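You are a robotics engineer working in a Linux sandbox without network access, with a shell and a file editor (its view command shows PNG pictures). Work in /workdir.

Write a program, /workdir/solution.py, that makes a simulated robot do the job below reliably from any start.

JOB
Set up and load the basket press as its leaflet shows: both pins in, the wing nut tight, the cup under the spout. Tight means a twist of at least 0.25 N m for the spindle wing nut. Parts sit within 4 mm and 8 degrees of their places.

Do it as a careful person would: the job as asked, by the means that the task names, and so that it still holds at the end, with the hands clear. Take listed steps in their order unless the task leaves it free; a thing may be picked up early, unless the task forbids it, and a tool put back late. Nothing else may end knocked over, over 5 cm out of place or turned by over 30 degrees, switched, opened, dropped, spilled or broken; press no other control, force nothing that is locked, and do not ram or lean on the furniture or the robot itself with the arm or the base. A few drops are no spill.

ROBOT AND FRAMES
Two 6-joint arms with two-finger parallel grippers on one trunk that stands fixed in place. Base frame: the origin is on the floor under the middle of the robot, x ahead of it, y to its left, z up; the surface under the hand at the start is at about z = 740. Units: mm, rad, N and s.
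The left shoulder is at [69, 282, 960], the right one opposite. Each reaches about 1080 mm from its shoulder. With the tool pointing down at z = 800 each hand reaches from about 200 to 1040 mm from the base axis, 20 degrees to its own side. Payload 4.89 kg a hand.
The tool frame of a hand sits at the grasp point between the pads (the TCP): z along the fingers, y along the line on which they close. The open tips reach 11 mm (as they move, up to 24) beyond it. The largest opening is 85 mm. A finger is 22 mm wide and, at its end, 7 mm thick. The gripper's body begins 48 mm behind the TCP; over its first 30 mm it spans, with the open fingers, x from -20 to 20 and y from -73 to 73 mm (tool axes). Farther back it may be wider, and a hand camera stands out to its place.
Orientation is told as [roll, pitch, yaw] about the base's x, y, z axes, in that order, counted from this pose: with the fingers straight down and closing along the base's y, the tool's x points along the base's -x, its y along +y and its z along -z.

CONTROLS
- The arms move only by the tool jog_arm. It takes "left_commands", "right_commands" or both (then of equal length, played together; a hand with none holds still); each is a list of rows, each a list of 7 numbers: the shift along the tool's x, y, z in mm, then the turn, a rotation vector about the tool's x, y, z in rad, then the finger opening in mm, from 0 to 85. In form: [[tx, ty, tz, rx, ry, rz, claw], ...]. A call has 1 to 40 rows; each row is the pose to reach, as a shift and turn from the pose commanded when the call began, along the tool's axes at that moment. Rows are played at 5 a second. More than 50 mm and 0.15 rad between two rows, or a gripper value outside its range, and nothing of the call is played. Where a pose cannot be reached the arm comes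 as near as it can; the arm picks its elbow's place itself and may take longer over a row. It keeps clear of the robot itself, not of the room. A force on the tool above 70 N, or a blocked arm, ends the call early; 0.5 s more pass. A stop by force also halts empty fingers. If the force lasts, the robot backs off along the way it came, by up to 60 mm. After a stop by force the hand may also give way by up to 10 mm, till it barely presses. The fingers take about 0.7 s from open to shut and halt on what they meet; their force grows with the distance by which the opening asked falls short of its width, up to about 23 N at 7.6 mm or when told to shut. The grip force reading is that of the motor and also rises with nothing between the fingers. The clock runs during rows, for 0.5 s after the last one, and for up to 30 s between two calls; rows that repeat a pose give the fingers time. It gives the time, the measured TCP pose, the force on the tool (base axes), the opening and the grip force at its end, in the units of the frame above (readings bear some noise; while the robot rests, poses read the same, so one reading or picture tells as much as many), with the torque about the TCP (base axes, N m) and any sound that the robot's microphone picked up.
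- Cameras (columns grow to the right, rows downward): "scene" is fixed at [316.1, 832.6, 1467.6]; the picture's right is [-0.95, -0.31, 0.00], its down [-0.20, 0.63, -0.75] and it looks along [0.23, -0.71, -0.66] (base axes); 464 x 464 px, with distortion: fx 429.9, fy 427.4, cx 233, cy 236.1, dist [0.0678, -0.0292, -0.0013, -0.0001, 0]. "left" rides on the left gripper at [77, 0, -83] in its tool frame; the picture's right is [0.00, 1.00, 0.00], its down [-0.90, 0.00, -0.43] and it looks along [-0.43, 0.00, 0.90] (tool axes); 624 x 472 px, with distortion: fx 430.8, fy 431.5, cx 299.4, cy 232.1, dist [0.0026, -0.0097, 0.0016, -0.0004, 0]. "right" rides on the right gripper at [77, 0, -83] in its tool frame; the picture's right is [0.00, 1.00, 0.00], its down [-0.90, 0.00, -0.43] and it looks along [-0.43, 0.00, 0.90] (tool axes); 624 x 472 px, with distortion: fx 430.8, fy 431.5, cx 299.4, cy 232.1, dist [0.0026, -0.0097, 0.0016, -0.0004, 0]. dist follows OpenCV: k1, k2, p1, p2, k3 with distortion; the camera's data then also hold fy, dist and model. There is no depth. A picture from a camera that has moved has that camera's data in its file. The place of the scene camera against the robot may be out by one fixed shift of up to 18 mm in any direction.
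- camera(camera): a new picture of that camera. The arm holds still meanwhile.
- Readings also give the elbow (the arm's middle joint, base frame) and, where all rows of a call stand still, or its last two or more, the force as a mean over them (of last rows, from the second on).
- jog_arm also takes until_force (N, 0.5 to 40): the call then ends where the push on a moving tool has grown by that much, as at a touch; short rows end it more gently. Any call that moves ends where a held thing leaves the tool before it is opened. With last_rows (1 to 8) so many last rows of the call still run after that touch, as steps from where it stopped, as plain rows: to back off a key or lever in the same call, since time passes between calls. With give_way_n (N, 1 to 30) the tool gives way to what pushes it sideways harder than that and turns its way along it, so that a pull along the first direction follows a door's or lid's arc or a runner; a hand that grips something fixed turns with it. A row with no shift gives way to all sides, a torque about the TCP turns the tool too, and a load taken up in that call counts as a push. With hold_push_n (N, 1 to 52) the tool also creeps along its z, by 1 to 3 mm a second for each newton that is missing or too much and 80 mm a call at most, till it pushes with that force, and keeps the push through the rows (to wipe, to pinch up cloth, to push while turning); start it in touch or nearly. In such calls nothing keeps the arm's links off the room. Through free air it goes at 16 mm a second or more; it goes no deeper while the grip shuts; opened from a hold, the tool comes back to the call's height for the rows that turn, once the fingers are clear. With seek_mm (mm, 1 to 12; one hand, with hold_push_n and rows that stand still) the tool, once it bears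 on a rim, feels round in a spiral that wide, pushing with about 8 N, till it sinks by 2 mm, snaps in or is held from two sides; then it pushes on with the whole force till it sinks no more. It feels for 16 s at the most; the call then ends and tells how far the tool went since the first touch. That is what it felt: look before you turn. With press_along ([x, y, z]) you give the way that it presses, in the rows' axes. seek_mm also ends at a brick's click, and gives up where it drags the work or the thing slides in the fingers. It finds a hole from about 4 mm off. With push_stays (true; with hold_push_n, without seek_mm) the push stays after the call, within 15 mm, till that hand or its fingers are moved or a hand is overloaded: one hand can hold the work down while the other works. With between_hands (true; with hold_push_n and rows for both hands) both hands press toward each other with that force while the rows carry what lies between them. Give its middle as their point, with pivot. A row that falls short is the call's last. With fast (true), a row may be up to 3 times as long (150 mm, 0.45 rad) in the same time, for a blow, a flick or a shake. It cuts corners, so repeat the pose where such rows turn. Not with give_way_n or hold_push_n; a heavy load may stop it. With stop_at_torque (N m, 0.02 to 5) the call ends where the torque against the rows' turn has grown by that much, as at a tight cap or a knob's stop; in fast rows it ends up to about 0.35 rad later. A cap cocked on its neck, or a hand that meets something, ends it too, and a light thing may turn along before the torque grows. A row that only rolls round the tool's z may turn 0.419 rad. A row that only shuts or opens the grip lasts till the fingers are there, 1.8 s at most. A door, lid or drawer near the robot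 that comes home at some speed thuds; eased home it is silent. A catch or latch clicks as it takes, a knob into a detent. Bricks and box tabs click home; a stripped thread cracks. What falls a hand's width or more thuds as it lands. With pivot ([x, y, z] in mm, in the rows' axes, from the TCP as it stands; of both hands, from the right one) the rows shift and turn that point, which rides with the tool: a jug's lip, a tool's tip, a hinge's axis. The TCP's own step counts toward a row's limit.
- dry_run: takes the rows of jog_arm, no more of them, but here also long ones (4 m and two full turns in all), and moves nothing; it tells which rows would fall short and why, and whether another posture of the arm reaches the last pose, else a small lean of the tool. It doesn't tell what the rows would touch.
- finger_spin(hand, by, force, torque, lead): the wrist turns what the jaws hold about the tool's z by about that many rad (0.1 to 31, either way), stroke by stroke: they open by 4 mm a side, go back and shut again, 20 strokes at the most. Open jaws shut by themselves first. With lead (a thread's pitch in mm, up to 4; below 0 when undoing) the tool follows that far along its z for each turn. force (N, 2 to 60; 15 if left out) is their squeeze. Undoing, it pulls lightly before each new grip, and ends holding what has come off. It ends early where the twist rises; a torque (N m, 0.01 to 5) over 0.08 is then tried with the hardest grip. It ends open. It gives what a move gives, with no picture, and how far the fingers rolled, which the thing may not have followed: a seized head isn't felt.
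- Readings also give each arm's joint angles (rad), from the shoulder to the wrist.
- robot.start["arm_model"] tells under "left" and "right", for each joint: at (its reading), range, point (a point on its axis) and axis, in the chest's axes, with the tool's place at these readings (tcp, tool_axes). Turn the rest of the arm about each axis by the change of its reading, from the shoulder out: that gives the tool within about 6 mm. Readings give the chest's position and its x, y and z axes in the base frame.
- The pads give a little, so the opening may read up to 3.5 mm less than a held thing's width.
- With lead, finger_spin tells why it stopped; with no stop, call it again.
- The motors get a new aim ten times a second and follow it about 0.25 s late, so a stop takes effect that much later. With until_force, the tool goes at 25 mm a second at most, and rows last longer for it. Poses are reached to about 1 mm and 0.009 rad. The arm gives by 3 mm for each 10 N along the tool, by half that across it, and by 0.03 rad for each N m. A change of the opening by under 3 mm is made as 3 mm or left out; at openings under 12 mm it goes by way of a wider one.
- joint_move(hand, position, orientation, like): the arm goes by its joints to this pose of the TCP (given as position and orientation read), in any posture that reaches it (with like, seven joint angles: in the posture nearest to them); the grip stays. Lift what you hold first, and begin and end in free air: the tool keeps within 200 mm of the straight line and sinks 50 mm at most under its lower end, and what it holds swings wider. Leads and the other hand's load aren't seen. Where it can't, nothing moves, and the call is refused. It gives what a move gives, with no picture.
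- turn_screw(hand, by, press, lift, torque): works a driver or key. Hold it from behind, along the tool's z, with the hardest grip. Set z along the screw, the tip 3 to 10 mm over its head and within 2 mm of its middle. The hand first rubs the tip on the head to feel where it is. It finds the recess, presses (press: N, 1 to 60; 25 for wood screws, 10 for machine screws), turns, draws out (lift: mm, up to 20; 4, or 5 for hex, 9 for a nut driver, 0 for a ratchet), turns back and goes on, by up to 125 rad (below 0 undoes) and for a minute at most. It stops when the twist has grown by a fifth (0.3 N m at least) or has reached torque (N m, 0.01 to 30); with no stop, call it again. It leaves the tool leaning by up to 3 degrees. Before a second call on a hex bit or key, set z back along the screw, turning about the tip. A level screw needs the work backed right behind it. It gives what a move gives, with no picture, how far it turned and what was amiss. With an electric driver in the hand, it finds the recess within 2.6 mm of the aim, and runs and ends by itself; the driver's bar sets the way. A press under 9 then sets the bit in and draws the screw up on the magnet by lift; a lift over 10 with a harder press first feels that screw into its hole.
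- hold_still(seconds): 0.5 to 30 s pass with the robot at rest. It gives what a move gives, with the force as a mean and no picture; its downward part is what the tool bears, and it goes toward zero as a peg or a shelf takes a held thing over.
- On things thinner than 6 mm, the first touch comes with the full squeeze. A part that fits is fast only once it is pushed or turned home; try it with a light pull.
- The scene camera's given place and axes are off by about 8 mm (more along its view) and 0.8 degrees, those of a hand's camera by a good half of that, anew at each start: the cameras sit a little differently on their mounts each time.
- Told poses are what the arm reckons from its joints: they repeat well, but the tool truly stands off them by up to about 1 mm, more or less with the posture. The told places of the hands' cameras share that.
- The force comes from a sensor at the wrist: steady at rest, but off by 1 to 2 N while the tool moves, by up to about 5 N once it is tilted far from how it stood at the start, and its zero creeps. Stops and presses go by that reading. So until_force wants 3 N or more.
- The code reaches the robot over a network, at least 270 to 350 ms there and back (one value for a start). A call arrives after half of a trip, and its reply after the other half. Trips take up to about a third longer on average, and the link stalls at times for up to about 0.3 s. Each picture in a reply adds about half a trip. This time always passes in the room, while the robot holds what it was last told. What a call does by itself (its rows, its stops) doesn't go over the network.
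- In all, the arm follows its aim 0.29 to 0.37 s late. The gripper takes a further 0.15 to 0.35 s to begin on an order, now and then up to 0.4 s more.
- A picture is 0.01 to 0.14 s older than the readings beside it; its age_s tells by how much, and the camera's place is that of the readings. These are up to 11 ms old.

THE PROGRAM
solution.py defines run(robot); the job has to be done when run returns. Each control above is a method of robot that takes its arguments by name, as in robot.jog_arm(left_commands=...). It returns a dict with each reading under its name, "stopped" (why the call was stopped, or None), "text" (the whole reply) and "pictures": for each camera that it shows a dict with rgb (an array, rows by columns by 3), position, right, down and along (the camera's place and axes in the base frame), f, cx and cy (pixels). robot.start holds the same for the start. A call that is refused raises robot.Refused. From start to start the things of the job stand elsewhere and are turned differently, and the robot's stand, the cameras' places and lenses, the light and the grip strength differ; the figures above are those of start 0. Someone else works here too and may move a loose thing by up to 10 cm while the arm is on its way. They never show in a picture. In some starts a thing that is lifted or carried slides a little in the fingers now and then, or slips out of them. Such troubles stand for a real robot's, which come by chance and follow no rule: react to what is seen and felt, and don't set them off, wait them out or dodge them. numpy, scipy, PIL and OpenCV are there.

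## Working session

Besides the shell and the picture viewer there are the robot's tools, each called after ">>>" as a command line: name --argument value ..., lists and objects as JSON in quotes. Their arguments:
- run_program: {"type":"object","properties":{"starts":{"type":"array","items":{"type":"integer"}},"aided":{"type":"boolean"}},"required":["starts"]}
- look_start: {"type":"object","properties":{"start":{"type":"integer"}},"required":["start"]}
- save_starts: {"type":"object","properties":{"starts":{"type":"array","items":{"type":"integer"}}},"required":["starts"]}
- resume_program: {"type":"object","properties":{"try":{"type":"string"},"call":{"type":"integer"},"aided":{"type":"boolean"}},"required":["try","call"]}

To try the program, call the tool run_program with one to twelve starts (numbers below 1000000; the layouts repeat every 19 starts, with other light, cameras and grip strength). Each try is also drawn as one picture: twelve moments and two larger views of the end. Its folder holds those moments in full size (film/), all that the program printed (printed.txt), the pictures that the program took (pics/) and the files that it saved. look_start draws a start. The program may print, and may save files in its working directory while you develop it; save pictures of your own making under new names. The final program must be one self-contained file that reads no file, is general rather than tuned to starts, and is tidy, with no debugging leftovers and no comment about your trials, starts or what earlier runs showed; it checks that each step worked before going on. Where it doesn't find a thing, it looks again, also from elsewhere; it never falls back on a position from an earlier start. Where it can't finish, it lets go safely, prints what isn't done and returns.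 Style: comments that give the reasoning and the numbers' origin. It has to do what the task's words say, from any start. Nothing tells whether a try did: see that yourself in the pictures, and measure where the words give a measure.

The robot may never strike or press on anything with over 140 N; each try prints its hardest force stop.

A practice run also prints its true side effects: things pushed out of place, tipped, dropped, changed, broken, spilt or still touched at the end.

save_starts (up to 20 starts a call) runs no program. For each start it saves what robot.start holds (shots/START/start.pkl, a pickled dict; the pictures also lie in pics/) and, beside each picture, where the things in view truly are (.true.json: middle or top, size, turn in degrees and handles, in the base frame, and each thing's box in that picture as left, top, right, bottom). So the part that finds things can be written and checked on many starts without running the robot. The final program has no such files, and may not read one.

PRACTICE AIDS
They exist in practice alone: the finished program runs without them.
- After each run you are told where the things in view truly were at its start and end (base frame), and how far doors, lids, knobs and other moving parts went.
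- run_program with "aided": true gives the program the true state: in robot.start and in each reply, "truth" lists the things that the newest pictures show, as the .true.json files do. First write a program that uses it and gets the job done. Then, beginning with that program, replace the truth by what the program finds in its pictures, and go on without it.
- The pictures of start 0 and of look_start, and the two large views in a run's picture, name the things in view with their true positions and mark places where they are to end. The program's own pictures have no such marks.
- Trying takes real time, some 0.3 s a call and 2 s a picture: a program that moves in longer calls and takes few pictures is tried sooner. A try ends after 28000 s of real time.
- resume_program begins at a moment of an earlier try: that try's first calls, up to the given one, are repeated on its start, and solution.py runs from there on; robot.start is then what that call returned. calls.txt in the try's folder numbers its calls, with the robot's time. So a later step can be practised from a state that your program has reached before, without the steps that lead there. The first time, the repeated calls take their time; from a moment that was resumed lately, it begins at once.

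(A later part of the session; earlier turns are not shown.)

```bash
cd /workdir; F='\] find\|\] climb\|see_again\|fit press\|hooped'; for r in 223 233; do grep -B34 "cannot be set down" runs/038_start$r/trace.txt | grep -v "$F" | tail -11 | cut -c1-200; echo; done; grep -B45 -A12 "block does not go" runs/038_start225/trace.txt | grep -v "$F\|\] fit" | cut -c1-200; echo; grep -B14 -A14 "does not lie in" runs/038_start232/trace.txt | cut -c1-200
```

```text
[140 449s] fit pin 2v sup 0.52 moved [0.06 1.63 0.12] [ 0. -0.81 -0.22]
[140 449s] fit pin 2v sup 0.52 moved [ 0.12 -0.23 -0.06] [-0. -0.38 -0.55]
[140 449s] fit pin 2v sup 0.49 moved [ 0.17 -1.24 -0.26] [-0. -0.95 -3.55]
[145 459s] fit pin 1v sup 0.76 moved [ 0.32 -0.42 -0.7 ] [0.1 1.09 0.59]
[145 459s] fit pin 1v sup 0.78 moved [-0.12 -0.4 -0.95] [-0.11 1.61 0.75]
[145 459s] see_hold [ 409.92 -116.79 837.02] slide [1.4 0.57 0.6 ] [-0.42 -1.12 -0.36] ERR [-0.1 -0.8 0. ] TRUE [410.0, -116.0, 837.0] yaw 90.0 tilt 90 (0.1s)
[145 459s] take opening 13.4 squeeze 37.7 force [-0.2 -0.1 -0.4] (0.8s)
[148 471s] fit pin 1v sup 0.71 moved [ 0.29 1.3 -0.57] [ 0.41 -0.22 0.01]
[148 471s] fit pin 1v sup 0.76 moved [ 0.58 0.23 -3.68] [ 0.34 -0.28 0.72]
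[148 471s] see_hold [686.06 187.3 977.34] slide [ 0.55 0.1 -0.15] [-0.28 -1.46 -0.07] ERR [0.1 0.3 0.3] TRUE [686.0, 187.0, 977.0] yaw -12.0 tilt 1 (0.1s)
[149 474s] PRINT second pin: the pin cannot be set down as it is held

[143 420s] fit pin 2v sup 0.48 moved [ 2.06 0.6 -0.09] [-0. -2.09 0.83]
[143 420s] fit pin 2v sup 0.48 moved [ 1.96 -1.17 -0.13] [-0. -1.57 0.3 ]
[143 420s] fit pin 2v sup 0.39 moved [1.54 0.53 0.12] [ 0. 0.38 -0.18]
[148 430s] fit pin 1v sup 0.66 moved [ 0.17 -0.61 0.06] [-0.2 2.32 -0.23]
[148 430s] fit pin 1v sup 0.71 moved [-0.28 -0.61 -0.23] [-0.42 3.24 -0.42]
[148 430s] see_hold [532.55 1.83 836.65] slide [1.29 0.67 0.18] [ 0.02 -2.42 -0.06] ERR [ 0.6 -0.2 -0.4] TRUE [532.0, 2.0, 837.0] yaw 90.0 tilt 90 (0.1s)
[148 430s] take opening 13.7 squeeze 37.8 force [-0.1 0.5 -0.3] (1.0s)
[151 443s] fit pin 1v sup 0.61 moved [-0.96 0.27 -0.62] [-0.33 0.27 0.03]
[151 443s] fit pin 1v sup 0.60 moved [-1.23 0.56 -2. ] [ 2.75 3.59 -0.34]
[151 443s] see_hold [834.75 38.18 975.48] slide [1.07 0.79 0.77] [-0.51 -6.9 -0.51] ERR [-0.3 0.2 -1.5] TRUE [835.0, 38.0, 977.0] yaw 18.0 tilt 0 (0.1s)
[152 445s] PRINT second pin: the pin cannot be set down as it is held

[224 604s] seat front board True (0.0s)
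[228 610s] measure front board [ 0.32 -1.28 -0.1 ] [-0. 0. 3.71] err 0.5mm 3.7deg ERR [-0.2 0.5 -0.3] TRUE [659.0, 59.0, 865.0] yaw 94.0 tilt 0 (0.7s)
[228 610s] sits front board True (0.7s)
[229 612s] ===== 8 first block real 1172s
[229 612s] choose first block: bring at [ 735. -101. 753.] right w73.4 cost 0.07 lean 12 G [ 0. -0.14 25.24] [-120.95 -120.95 -12.71] (0.7s)
[237 635s] see_hold [ 733.5 -102.02 841.09] slide [1.81 0.19 1.82] [ 0.04 -1.23 0.16] ERR [-2.5 -0. 2.1] TRUE [736.0, -102.0, 839.0] yaw 20.0 tilt 1 (0.1s)
[237 635s] take opening 73.9 squeeze 36.5 force [-0.6 -0.7 0.3] (0.4s)
[239 640s] see_hold [683.64 79.01 969.22] slide [ 0.65 -1.15 0.9 ] [0.33 0.16 0.34] ERR [-1.4 2. 5.2] TRUE [685.0, 77.0, 964.0] yaw -90.0 tilt 4 (0.1s)
[242 646s] see_hold [683.62 81.55 896.72] slide [ 1.01 -2.04 1.55] [0.28 3.98 0.41] ERR [-2.4 3.5 5.7] TRUE [686.0, 78.0, 891.0] yaw -90.0 tilt 2 (0.1s)
[244 650s] jog_arm right 8 {'until_force': 4} [686.5 79.7 904.2] F [0.8 3.8 0.5] T [ 0.16 -0.04 0. ] op 73.9 36.6 stopped in row 6 (right hand): the force on the tool changed by as muc
[244 650s] touch_down 5.18 force [0.8 3.8 0.5] (0.0s)
[244 650s] seat first block False (0.0s)
[247 653s] see_hold [684.92 77.22 966.62] slide [ 0.4 -2.06 0.84] [0.22 0.96 0.24] ERR [-2.1 2.2 4.6] TRUE [687.0, 75.0, 962.0] yaw -89.0 tilt 2 (0.1s)
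[249 657s] jog_arm right 15 {'until_force': 6} [686.9 78. 966.7] F [1. 2.3 0.5] T [ 0.12 0.05 -0.02] op 73.9 36.9 stopped in row 6 (right hand): the force on the tool changed by as muc
[252 659s] see_hold [684.82 79.07 966.42] slide [ 0.63 -1.61 1.03] [0.04 0.69 0.1 ] ERR [-1.2 2.1 5.4] TRUE [686.0, 77.0, 961.0] yaw -90.0 tilt 1 (0.1s)
[254 664s] jog_arm right 15 {'until_force': 6} [684.9 78.8 935. ] F [0. 2.9 0. ] T [0.03 0. 0. ] op 73.9 36.7 stopped in row 12 (right hand): the force on the tool changed by as mu
[256 667s] PRINT first block: the first block does not go into its place
[258 671s] see_hold [450.14 1.03 833.08] slide [ 0.56 -1.55 0.97] [-0.07 0.64 -0.02] ERR [-1.9 2. 5.1] TRUE [452.0, -1.0, 828.0] yaw -90.0 tilt 2 (0.1s)
[260 677s] jog_arm right 8 {'until_force': 4} [451.6 -1.8 771.8] F [-0.4 -0.5 1.2] T [ 0.05 -0.05 -0.01] op 73.9 36.7 stopped in row 6 (right hand): the force on the tool changed by as muc
[260 677s] touch_down 5.41 force [-0.4 -0.5 1.2] (0.0s)
[262 681s] put_aside (0.3s)

[291 747s] fit press 1v sup 0.85 moved [-0.1 0.05 0.04] [ 0. 0. -0.]
[293 755s] jog_arm left 25 {'until_force': 7} [634.2 8.7 931.6] F [-0.2 0.4 -1.1] T [-0.07 -0.04 -0.01] op 31.2 37.7 stopped in row 25 (left hand): the force on the tool changed by as muc
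[293 755s] touch_down 0.41 force [-0.2 0.4 -1.1] (0.0s)
[293 755s] seat thrust plate True (0.0s)
[297 760s] fit press 1v sup 0.85 moved [-0.25 0.26 0.01] [ 0. 0. -0.]
[297 760s] fit thrust plate 1v sup 0.72 moved [-0.43 -0.32 0.2 ] [-0.06 -0. 0.06]
[297 760s] fit thrust plate 1v sup 0.73 moved [-0.44 -0.21 0.54] [-0.17 0.01 0.7 ]
[297 760s] measure thrust plate [-0.18 -0.59 0.19] [-0.06 -0. 0.07] err 0.6mm 0.1deg ERR [-0.5 0.1 -0.1] TRUE [635.0, 9.0, 909.0] yaw 125.0 tilt 0 (0.2s)
[297 760s] sits thrust plate True (0.2s)
[298 762s] ===== 11 wing nut real 1374s
[298 762s] choose wing nut: bring at [ 784. -417. 752.] right w28.4 cost 0.00 lean 0 G [ 0. 0. 29.04] [ 0. 180. 0.] (0.1s)
[301 773s] see_again [ 783.84 -416.41 751.65] ERR [-0.2 -0.4 -0.4] TRUE [784.0, -416.0, 752.0] yaw -174.0 tilt 0 (0.0s)
[306 783s] fit wing nut 1v sup 0.25 moved [-0.02 0.82 0.08] [-0.4 0.8 -0.3]
[306 783s] fit wing nut 1v sup 0.28 moved [ 0.34 0.45 -0.58] [ 0.24 -0.18 0.89]
[306 783s] PRINT wing nut: the wing nut does not lie in the fingers as it should
[308 788s] fit wing nut 1v sup 0.30 moved [-0.21 -0.09 -0.17] [-0.06 0.19 0.65]
[308 788s] fit wing nut 1v sup 0.34 moved [ 0.4 -0.02 -0.92] [ 0.17 -0.09 0.87]
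[308 788s] see_hold [ 569.5 -160.47 831.6 ] slide [-0.14 0.05 0.12] [-0.14 0.1 -0.85] ERR [-0.5 -0.5 -0.4] TRUE [570.0, -160.0, 832.0] yaw 179.0 tilt 0 (0.1s)
[310 795s] jog_arm right 8 {'until_force': 4} [ 569.6 -159.7 769. ] F [ 0.6 -0.5 0.2] T [0.09 0.04 0.02] op 28.1 37.1 stopped in row 8 (right hand): the force on the tool changed by as muc
[310 795s] touch_down -0.36 force [ 0.6 -0.5 0.2] (0.0s)
[312 798s] put_aside (0.2s)
[312 798s] choose wing nut: bring at [ 570. -160. 752.] left w28.4 cost 0.00 lean 0 G [ 0. 0. 29.04] [ 0. 180. 0.] (0.2s)
[315 812s] fit wing nut 1v sup 0.65 moved [ 0.21 -0.34 -0.01] [ 0. -0. -1.77]
[315 812s] see_again [ 570.21 -160.34 751.65] ERR [-0.8 -0.3 -0.4] TRUE [571.0, -160.0, 752.0] yaw 178.0 tilt 0 (0.0s)
[320 822s] fit wing nut 1v sup 0.41 moved [0.22 0.22 0.19] [-0.12 0.46 1.36]
[320 822s] fit wing nut 1v sup 0.44 moved [ 0.53 0.11 -0.14] [-0.24 0.16 -2.21]
[320 822s] see_hold [ 569.64 -159.75 841.74] slide [0.09 0.44 0.27] [ 0.16 0.44 -1.54] ERR [-1.4 0.3 -0.3] TRUE [571.0, -160.0, 842.0] yaw 178.0 tilt 0 (0.1s)
[320 822s] take opening 28.1 squeeze 37.7 force [-0.4 0.2 -1.9] (0.8s)
[322 826s] fit wing nut 1v sup 0.40 moved [-0.45 0.01 -0.39] [ 0.16 -0.57 0.23]
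```

```bash
cd /workdir; awk '/===== 3/,/===== 4/' runs/038_start223/trace.txt | grep -v "\] fit" | cut -c1-200; sed -n 1,87p dev/wrap.py | cut -c1-260
```

```text
[116 363s] ===== 3 second pin real 808s
[116 363s] choose second pin: move_over at [ 548. -293. 747.] left w5.8 cost 0.98 lean 24 G [-21.44 0. -31.27] [ 0. 66. -0.] (5.5s)
[121 391s] see_again [ 547.7 -293.14 746.26] ERR [-0.3 -0.1 0.3] TRUE [548.0, -293.0, 746.0] yaw 25.0 tilt 81 (0.5s)
[121 391s] PRINT second pin: the pin needs another grasp
[121 391s] choose second pin: move_over at [ 548. -293. 746.] left w14 cost 1.27 lean 24 G [-23.69 0. -4.55] [ 0. 74.43 -0. ] (4.4s)
[125 411s] see_again [ 548.07 -293.54 746.09] ERR [ 0.1 -0.5 0.1] TRUE [548.0, -293.0, 746.0] yaw 25.0 tilt 81 (0.5s)
[130 422s] see_hold [ 547.97 -293.52 835.86] slide [0.09 0.01 0.48] [0.08 0.02 0.36] ERR [-0. -0.5 -0.1] TRUE [548.0, -293.0, 836.0] yaw 25.0 tilt 81 (0.1s)
[130 422s] take opening 13.1 squeeze 37.5 force [ 0.3 0.3 -1.5] (1.4s)
[132 426s] see_hold [ 410.73 -120.06 827.35] slide [ 0.12 -0.15 0.52] [0.12 0.1 0.71] ERR [-0.3 -1.1 -0.6] TRUE [411.0, -119.0, 828.0] yaw 89.0 tilt 90 (0.1s)
[134 433s] jog_arm left 8 {'until_force': 4} [ 412.9 -119.3 770.6] F [0.8 0.1 0.4] T [-0.04 0.05 0. ] op 13.1 37.5 stopped in row 8 (left hand): the force on the tool changed by as much
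[134 433s] touch_down -0.76 force [0.8 0.1 0.4] (0.0s)
[136 437s] choose second pin: bring at [ 410. -120. 747.] left w14 cost 0.33 lean 27 G [-21.52 0. 16.07] [153.48 0. 94.05] (1.4s)
[140 449s] see_again [ 410.12 -116.23 747.08] ERR [ 0.1 -0.2 0.1] TRUE [410.0, -116.0, 747.0] yaw 90.0 tilt 90 (0.4s)
[145 459s] see_hold [ 409.92 -116.79 837.02] slide [1.4 0.57 0.6 ] [-0.42 -1.12 -0.36] ERR [-0.1 -0.8 0. ] TRUE [410.0, -116.0, 837.0] yaw 90.0 tilt 90 (0.1s)
[145 459s] take opening 13.4 squeeze 37.7 force [-0.2 -0.1 -0.4] (0.8s)
[148 471s] see_hold [686.06 187.3 977.34] slide [ 0.55 0.1 -0.15] [-0.28 -1.46 -0.07] ERR [0.1 0.3 0.3] TRUE [686.0, 187.0, 977.0] yaw -12.0 tilt 1 (0.1s)
[148 471s] measure black-hooped half [0.06 0.01 0.11] [ 0.03 -0.06 0.4 ] err 0.2mm 0.4deg (0.4s)
[148 471s] measure silver-hooped half [ 0.07 -0.18 -0.04] [ 0.01 -0.06 -0.01] err 0.2mm 0.1deg (0.4s)
[149 474s] PRINT second pin: the pin cannot be set down as it is held
[151 483s] see_hold [ 411.77 -121.28 826.72] slide [1.08 0.06 0.29] [-0.32 -1.42 -0.36] ERR [-0.2 -0.3 0.7] TRUE [412.0, -121.0, 826.0] yaw 135.0 tilt 89 (0.1s)
[153 490s] jog_arm left 8 {'until_force': 4} [ 426.3 -103.6 769.4] F [ 0. -0.2 0.4] T [0.04 0.05 0.09] op 13.4 38.0 stopped in row 8 (left hand): the force on the tool changed by as much
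[153 490s] touch_down -0.02 force [ 0. -0.2 0.4] (0.0s)
[155 494s] put_aside (0.5s)
[155 494s] choose second pin: bring at [ 410. -120. 747.] left w14 cost 0.05 lean 10 G [-20.76 0. 11.97] [137.89 0. 115.7 ] (1.2s)
[159 501s] see_again [ 410.18 -120.12 746.67] ERR [ 0.2 -1.1 -0.3] TRUE [410.0, -119.0, 747.0] yaw 135.0 tilt 90 (0.5s)
[164 512s] see_hold [ 410.65 -119.95 836.76] slide [ 0.58 -0.05 -0.11] [ 0.3 -1.45 -0.33] ERR [ 0.7 -0.9 -0.2] TRUE [410.0, -119.0, 837.0] yaw 135.0 tilt 90 (0.1s)
[164 512s] take opening 13.4 squeeze 38.1 force [ 0.4 -0.3 -1.1] (0.8s)
[166 519s] see_hold [685.58 186.18 978.21] slide [ 0.9 -0.39 -0.2 ] [ 0.34 -3.02 -0.25] ERR [ 0.6 0.2 -0.8] TRUE [685.0, 186.0, 979.0] yaw -71.0 tilt 2 (0.1s)
[166 519s] measure silver-hooped half [ 0.22 -0.02 -0.07] [-0.01 -0.04 -0.24] err 0.2mm 0.2deg (0.3s)
[169 526s] see_hold [685.46 187.03 897.09] slide [ 0.74 -0.24 -0.4 ] [ 0.35 -3.36 -0.29] ERR [ 0.5 0. -0.9] TRUE [685.0, 187.0, 898.0] yaw -70.0 tilt 0 (0.1s)
[169 526s] measure black-hooped half [0.12 0.23 0.04] [ 0. -0.09 0.22] err 0.3mm 0.2deg (0.3s)
[169 526s] measure silver-hooped half [ 0.09 -0.33 -0.18] [ 0. -0.03 -0.15] err 0.4mm 0.2deg (0.4s)
[171 536s] jog_arm left 35 {'until_force': 7} [699.6 202. 880.4] F [-0.7 -0.9 0. ] T [0. 0.29 0.21] op 13.4 37.7 stopped in row 31 (left hand): the force on the tool changed by as muc
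[171 536s] thread_pin True left 2.8 force [-0.7 -0.9 0. ] (0.0s)
[171 536s] seat second pin True (0.0s)
[175 544s] measure second pin [-0.4 0.57 0.01] [ -0. -0.02 -134.96] err 0.7mm 0.0deg ERR [ 0.8 -0. -0.6] TRUE [684.0, 187.0, 860.0] yaw -71.0 tilt 0 (0.2s)
[175 544s] sits second pin True (0.2s)
[176 546s] ===== 4 back mash bag real 1034s


# ---------------- development wrapper (never part of the final file) ----------------
import pickle, time as _time, traceback, base64, zlib, os
np.set_printoptions(precision=2, suppress=True, linewidth=200)
LOG = []; TRUTH = {}; STATE = dict(calls=0, clock=0)
class Spy:
    def __init__(s, r): s.r = r; s.start = r.start; s.Refused = r.Refused
    def __getattr__(s, name):
        def call(**k):
            rep = getattr(s.r, name)(**k); STATE['calls'] += 1
            STATE['clock'] = rep.get('clock', STATE['clock'])
            if rep.get('truth') is not None and name == 'camera': TRUTH['now'] = rep['truth']
            entry = (name, k, {a: b for a, b in rep.items() if a != 'text' or rep.get('stopped')})
            if KEEP: pickle.dump(entry, STREAM); STREAM.flush()
            LOG.append((name, k, {a: b for a, b in entry[2].items() if a != 'pictures'})); del LOG[:-20]
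            if name != 'camera':
                side = 'left' if 'left_commands' in k or k.get('hand') == 'left' else 'right'
                snd = [l for l in rep['text'].splitlines() if 'sound' in l.lower() or 'heard' in l.lower()]
                if rep['stopped'] or snd or VERBOSE:
                    say('   ', name, side, len(k.get(side + '_commands', ())), {a: b for a, b in k.items() if 'commands' not in a}, np.array(rep[side + '_position']), 'F', np.array(rep[side + '_force']), 'T', np.array(rep[side + '_wrist_torque']), 'op', rep[si
            return rep
        return call
STREAM = open('log.stream', 'wb')
_print = print; TRACE = open('trace.txt', 'w')
def say(*a): _print(' '.join(' '.join(map(str, (f"[{STATE['calls']} {STATE['clock']:.0f}s]", *a))).replace('np.float64', '').replace('array', '').split()), file=TRACE, flush=True)
def print(*a): _print(*a); say('PRINT', *a)
def brief(T): return f"{T[:3,3]} {np.degrees(turn_of(T))}"
NAMES = {id(k.shape): k.name for k in STOCK}; NAMES[id(PRESS)] = 'press'; NAMES[id(EASEL)] = 'easel'
FITS = []; QUIET = [False]
_fit = fit
def fit(shape, guess, views, spread, others=(), axes=None):
    T, s = _fit(shape, guess, views, spread, others, axes)
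    if views and not QUIET[0] and not (shape is NUT and s < 0.5 and len(others)):
        say('  fit', NAMES.get(id(shape)), f'{len(views)}v sup {s:.2f} moved', apply(T, shape.middle) - apply(guess, shape.middle), np.degrees(turn_of(T @ inv(guess))))
        v = views[0]; im = np.clip(v.image, 0, 255).astype(np.uint8)[..., ::-1].copy()
        pts = apply(T, shape.points[shape.seen_from(apply(inv(T), v.eye))]); pts = pts[v.shows(pts, others)]
        for p in np.rint(v.project(pts)).astype(int): im[p[1], p[0]] = (0, 255, 0)
        cv2.imwrite(f"fit_{STATE['calls']:03d}_{len(FITS):03d}_{NAMES.get(id(shape),'x').split()[-1]}.png", im); FITS.append(1)
    return T, s
def quiet(cls, name):
    f = getattr(cls, name)
    def g(*a, **k):
        old = QUIET[0]; QUIET[0] = True
        try: return f(*a, **k)
        finally: QUIET[0] = old
    setattr(cls, name, g)
quiet(Bench, 'survey'); quiet(Hunt, 'identify'); quiet(Chart, 'find')
_calibrate = calibrate
def calibrate(press, views, reaches):
    P, s = _calibrate(press, views, reaches)
    say('calibrate', len(views), f'sup {s:.2f}', brief(P), [(l.offset[:3, 3], l.zeros * 1000) for l in dict.fromkeys(v.lens for v in views)])
    return P, s
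_find = Chart.find
def find(self, kind, *a):
    r = _find(self, kind, *a); say('  find', kind.name, [(round(q, 2), apply(T, kind.shape.middle).round(), round(np.degrees(tilt_of(T)))) for q, T in r[:3]]); return r
Chart.find = find
def traced(cls, name, show):
    f = getattr(cls, name, None)
    if f is None: return
    def g(*a, **k):
        t = _time.process_time(); r = f(*a, **k); say(name, show(a, r), f'({_time.process_time()-t:.1f}s)'); return r
    setattr(cls, name, g)
traced(Job, 'slide_easel', lambda a, r: f"now {a[1].pose[:3,3]} goal {a[2][:3,3]} {gap(a[1].pose, a[2])}")
traced(Job, 'choose', lambda a, r: f"{a[1].name}: {r[0].__name__} at {r[1].middle.round()} {getattr(r[2][0], 'side', '')} " + (f"w{r[2][1].width} cost {r[2][1].cost:.2f} lean {np.degrees(slant_of(r[1].pose@r[2][1].tool)):.0f} G {brief(r[2][1].tool)}" if isinst
traced(Job, 'take', lambda a, r: f"opening {a[1].opening} squeeze {a[1].squeeze} force {a[1].force}")
traced(Job, 'touch_down', lambda a, r: f"{r:.2f} force {a[1].force}")
def truth_of(thing):
    key = thing.kind.name.split()[-1] if 'hooped' not in thing.kind.name else thing.kind.name.split()[0]
    c = [t for t in TRUTH.get('now', []) if key in t['name'].replace('-', ' ').split() and ('pin block' not in t['name'])]
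    if not c: return ''
    t = min(c, key=lambda t: np.linalg.norm(thing.middle - t['centre'])); return f"ERR {(thing.middle - t['centre']).round(1)} TRUE {t['centre']} yaw {t['yaw']} tilt {t['tilt']}"
traced(Job, 'measure', lambda a, r: f"{a[1].name} {brief(inv(a[1].pose) @ r)} err {a[1].error(r)[0]:.1f}mm {np.degrees(a[1].error(r)[1]):.1f}deg " + truth_of(a[1].thing))
traced(Job, 'sits', lambda a, r: f"{a[1].name} {r}")
traced(Job, 'seat', lambda a, r: f"{a[2].name} {r}")
traced(Job, 'see_again', lambda a, r: f"{a[1].middle} " + truth_of(a[1]))
traced(Job, 'see_hold', lambda a, r: f"{a[1].held.middle} slide {brief(a[1].hold @ a[1].grasp.tool)} " + truth_of(a[1].held))
traced(Job, 'thread_pin', lambda a, r: f"{r} left {a[1].tool[2,3]-a[2][2,3]:.1f} force {a[1].force}")
traced(Job, 'review', lambda a, r: f"{a[1]}")
traced(Job, 'examine', lambda a, r: f'{a[1].name} {apply(a[2], a[1].shape.middle)} missing {a[0].missing(a[1])} last {brief(a[0].world.things[-1].pose)} ' + (truth_of(a[0].world.things[-1]) if a[0].world.things[-1].kind else ''))
traced(Hunt, 'identify', lambda a, r: f'{a[0].kind.name} q {r[0]:.2f} {apply(r[1], a[0].kind.shape.middle)} tilt {np.degrees(tilt_of(r[1])):.0f}')
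traced(Hunt, 'climb', lambda a, r: f'{a[0].kind.name} {len(a[0].views)}v {len(a[1])} spots score {r[0]:.2f} {apply(r[1], a[0].kind.shape.middle)}')
traced(Job, 'search', lambda a, r: f"{a[1].name}")
traced(Wrench, 'pull_tight', lambda a, r: f'{r} level {a[0].level:.1f} ' + str([l[2][a[0].arm.side + '_wrist_torque'][2] for l in LOG[-14:]]))
traced(Job, 'put_aside', lambda a, r: "")
traced(Bench, 'survey', lambda a, r: [(t.middle.round(), round(np.degrees(yaw_of(t.pose @ inv(EASEL_REST))))) for t in a[0].world.things if t.shape is EASEL])
```

```bash
cd /workdir; wc -l src/*.py; ls dev; cat dev/build.py
```

```text
   103 src/a_geom.py
   150 src/b_shape.py
    68 src/c_kit.py
   260 src/d_vision.py
   269 src/e_find.py
   175 src/f_hunt.py
   128 src/g_body.py
   338 src/h_arm.py
   425 src/i_plan.py
   224 src/j_bench.py
   551 src/k_job.py
  2691 total
L.py
alltruth.pkl
b1.py
b2.py
b3.py
bagfit.py
bagfit2.py
bagset.py
build.py
c1.py
c2.py
c3.py
c4.py
c5.py
cal0.pkl
cal1.pkl
calls.py
cases.py
drops.py
e1.py
e2.py
e3.py
ed.py
ends.py
f1.py
f2.py
fake.py
found.pkl
grip.py
leant.py
lib0.py
log.pkl
log0.pkl
log1.pkl
map.py
meas.py
meas2.py
meas3.py
mem.py
montage.py
n1.py
pack.py
pins.py
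pinset.py
replay.py
shapes_try.py
slips.py
surv
survey.py
t1.py
t10.py
t11.py
t12.py
t13.py
t14.py
t15.py
t2.py
t3.py
t4.py
t5.py
t6.py
t7.py
t8.py
t9.py
tk.py
tr.py
vis0.py
wrap.py
x_bag.py
x_drop.py
x_drops.py
x_inject.py
x_nudge.py
x_nut.py
x_nut2.py
x_turn.py
import sys,glob,base64,zlib,argparse,os
p=argparse.ArgumentParser(); p.add_argument('--last',type=int,default=99); p.add_argument('--resume'); p.add_argument('--first',type=int,default=0)
p.add_argument('--verbose',action='store_true'); p.add_argument('--final',action='store_true'); p.add_argument('--nolog',action='store_true'); p.add_argument('--extra'); a=p.parse_args()
s=''.join(open(f).read() for f in sorted(glob.glob('/workdir/src/[a-z]_*.py')))
if not a.final:
    R=''
    if a.resume:
        import pickle
        b=open(f'/workdir/runs/{a.resume}/state{a.first}.pkl','rb').read(); R=base64.b64encode(zlib.compress(b)).decode(); print('resume at call',pickle.loads(b)['calls'])
    s+=f'\n\nFIRST={a.first}; LAST={a.last}; VERBOSE={a.verbose}; KEEP={not a.nolog}\nRESUME={R!r}\n'+open('/workdir/dev/wrap.py').read()
    if a.extra: s+=open(a.extra).read()
compile(s,'solution.py','exec'); open('/workdir/solution.py','w').write(s)
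```

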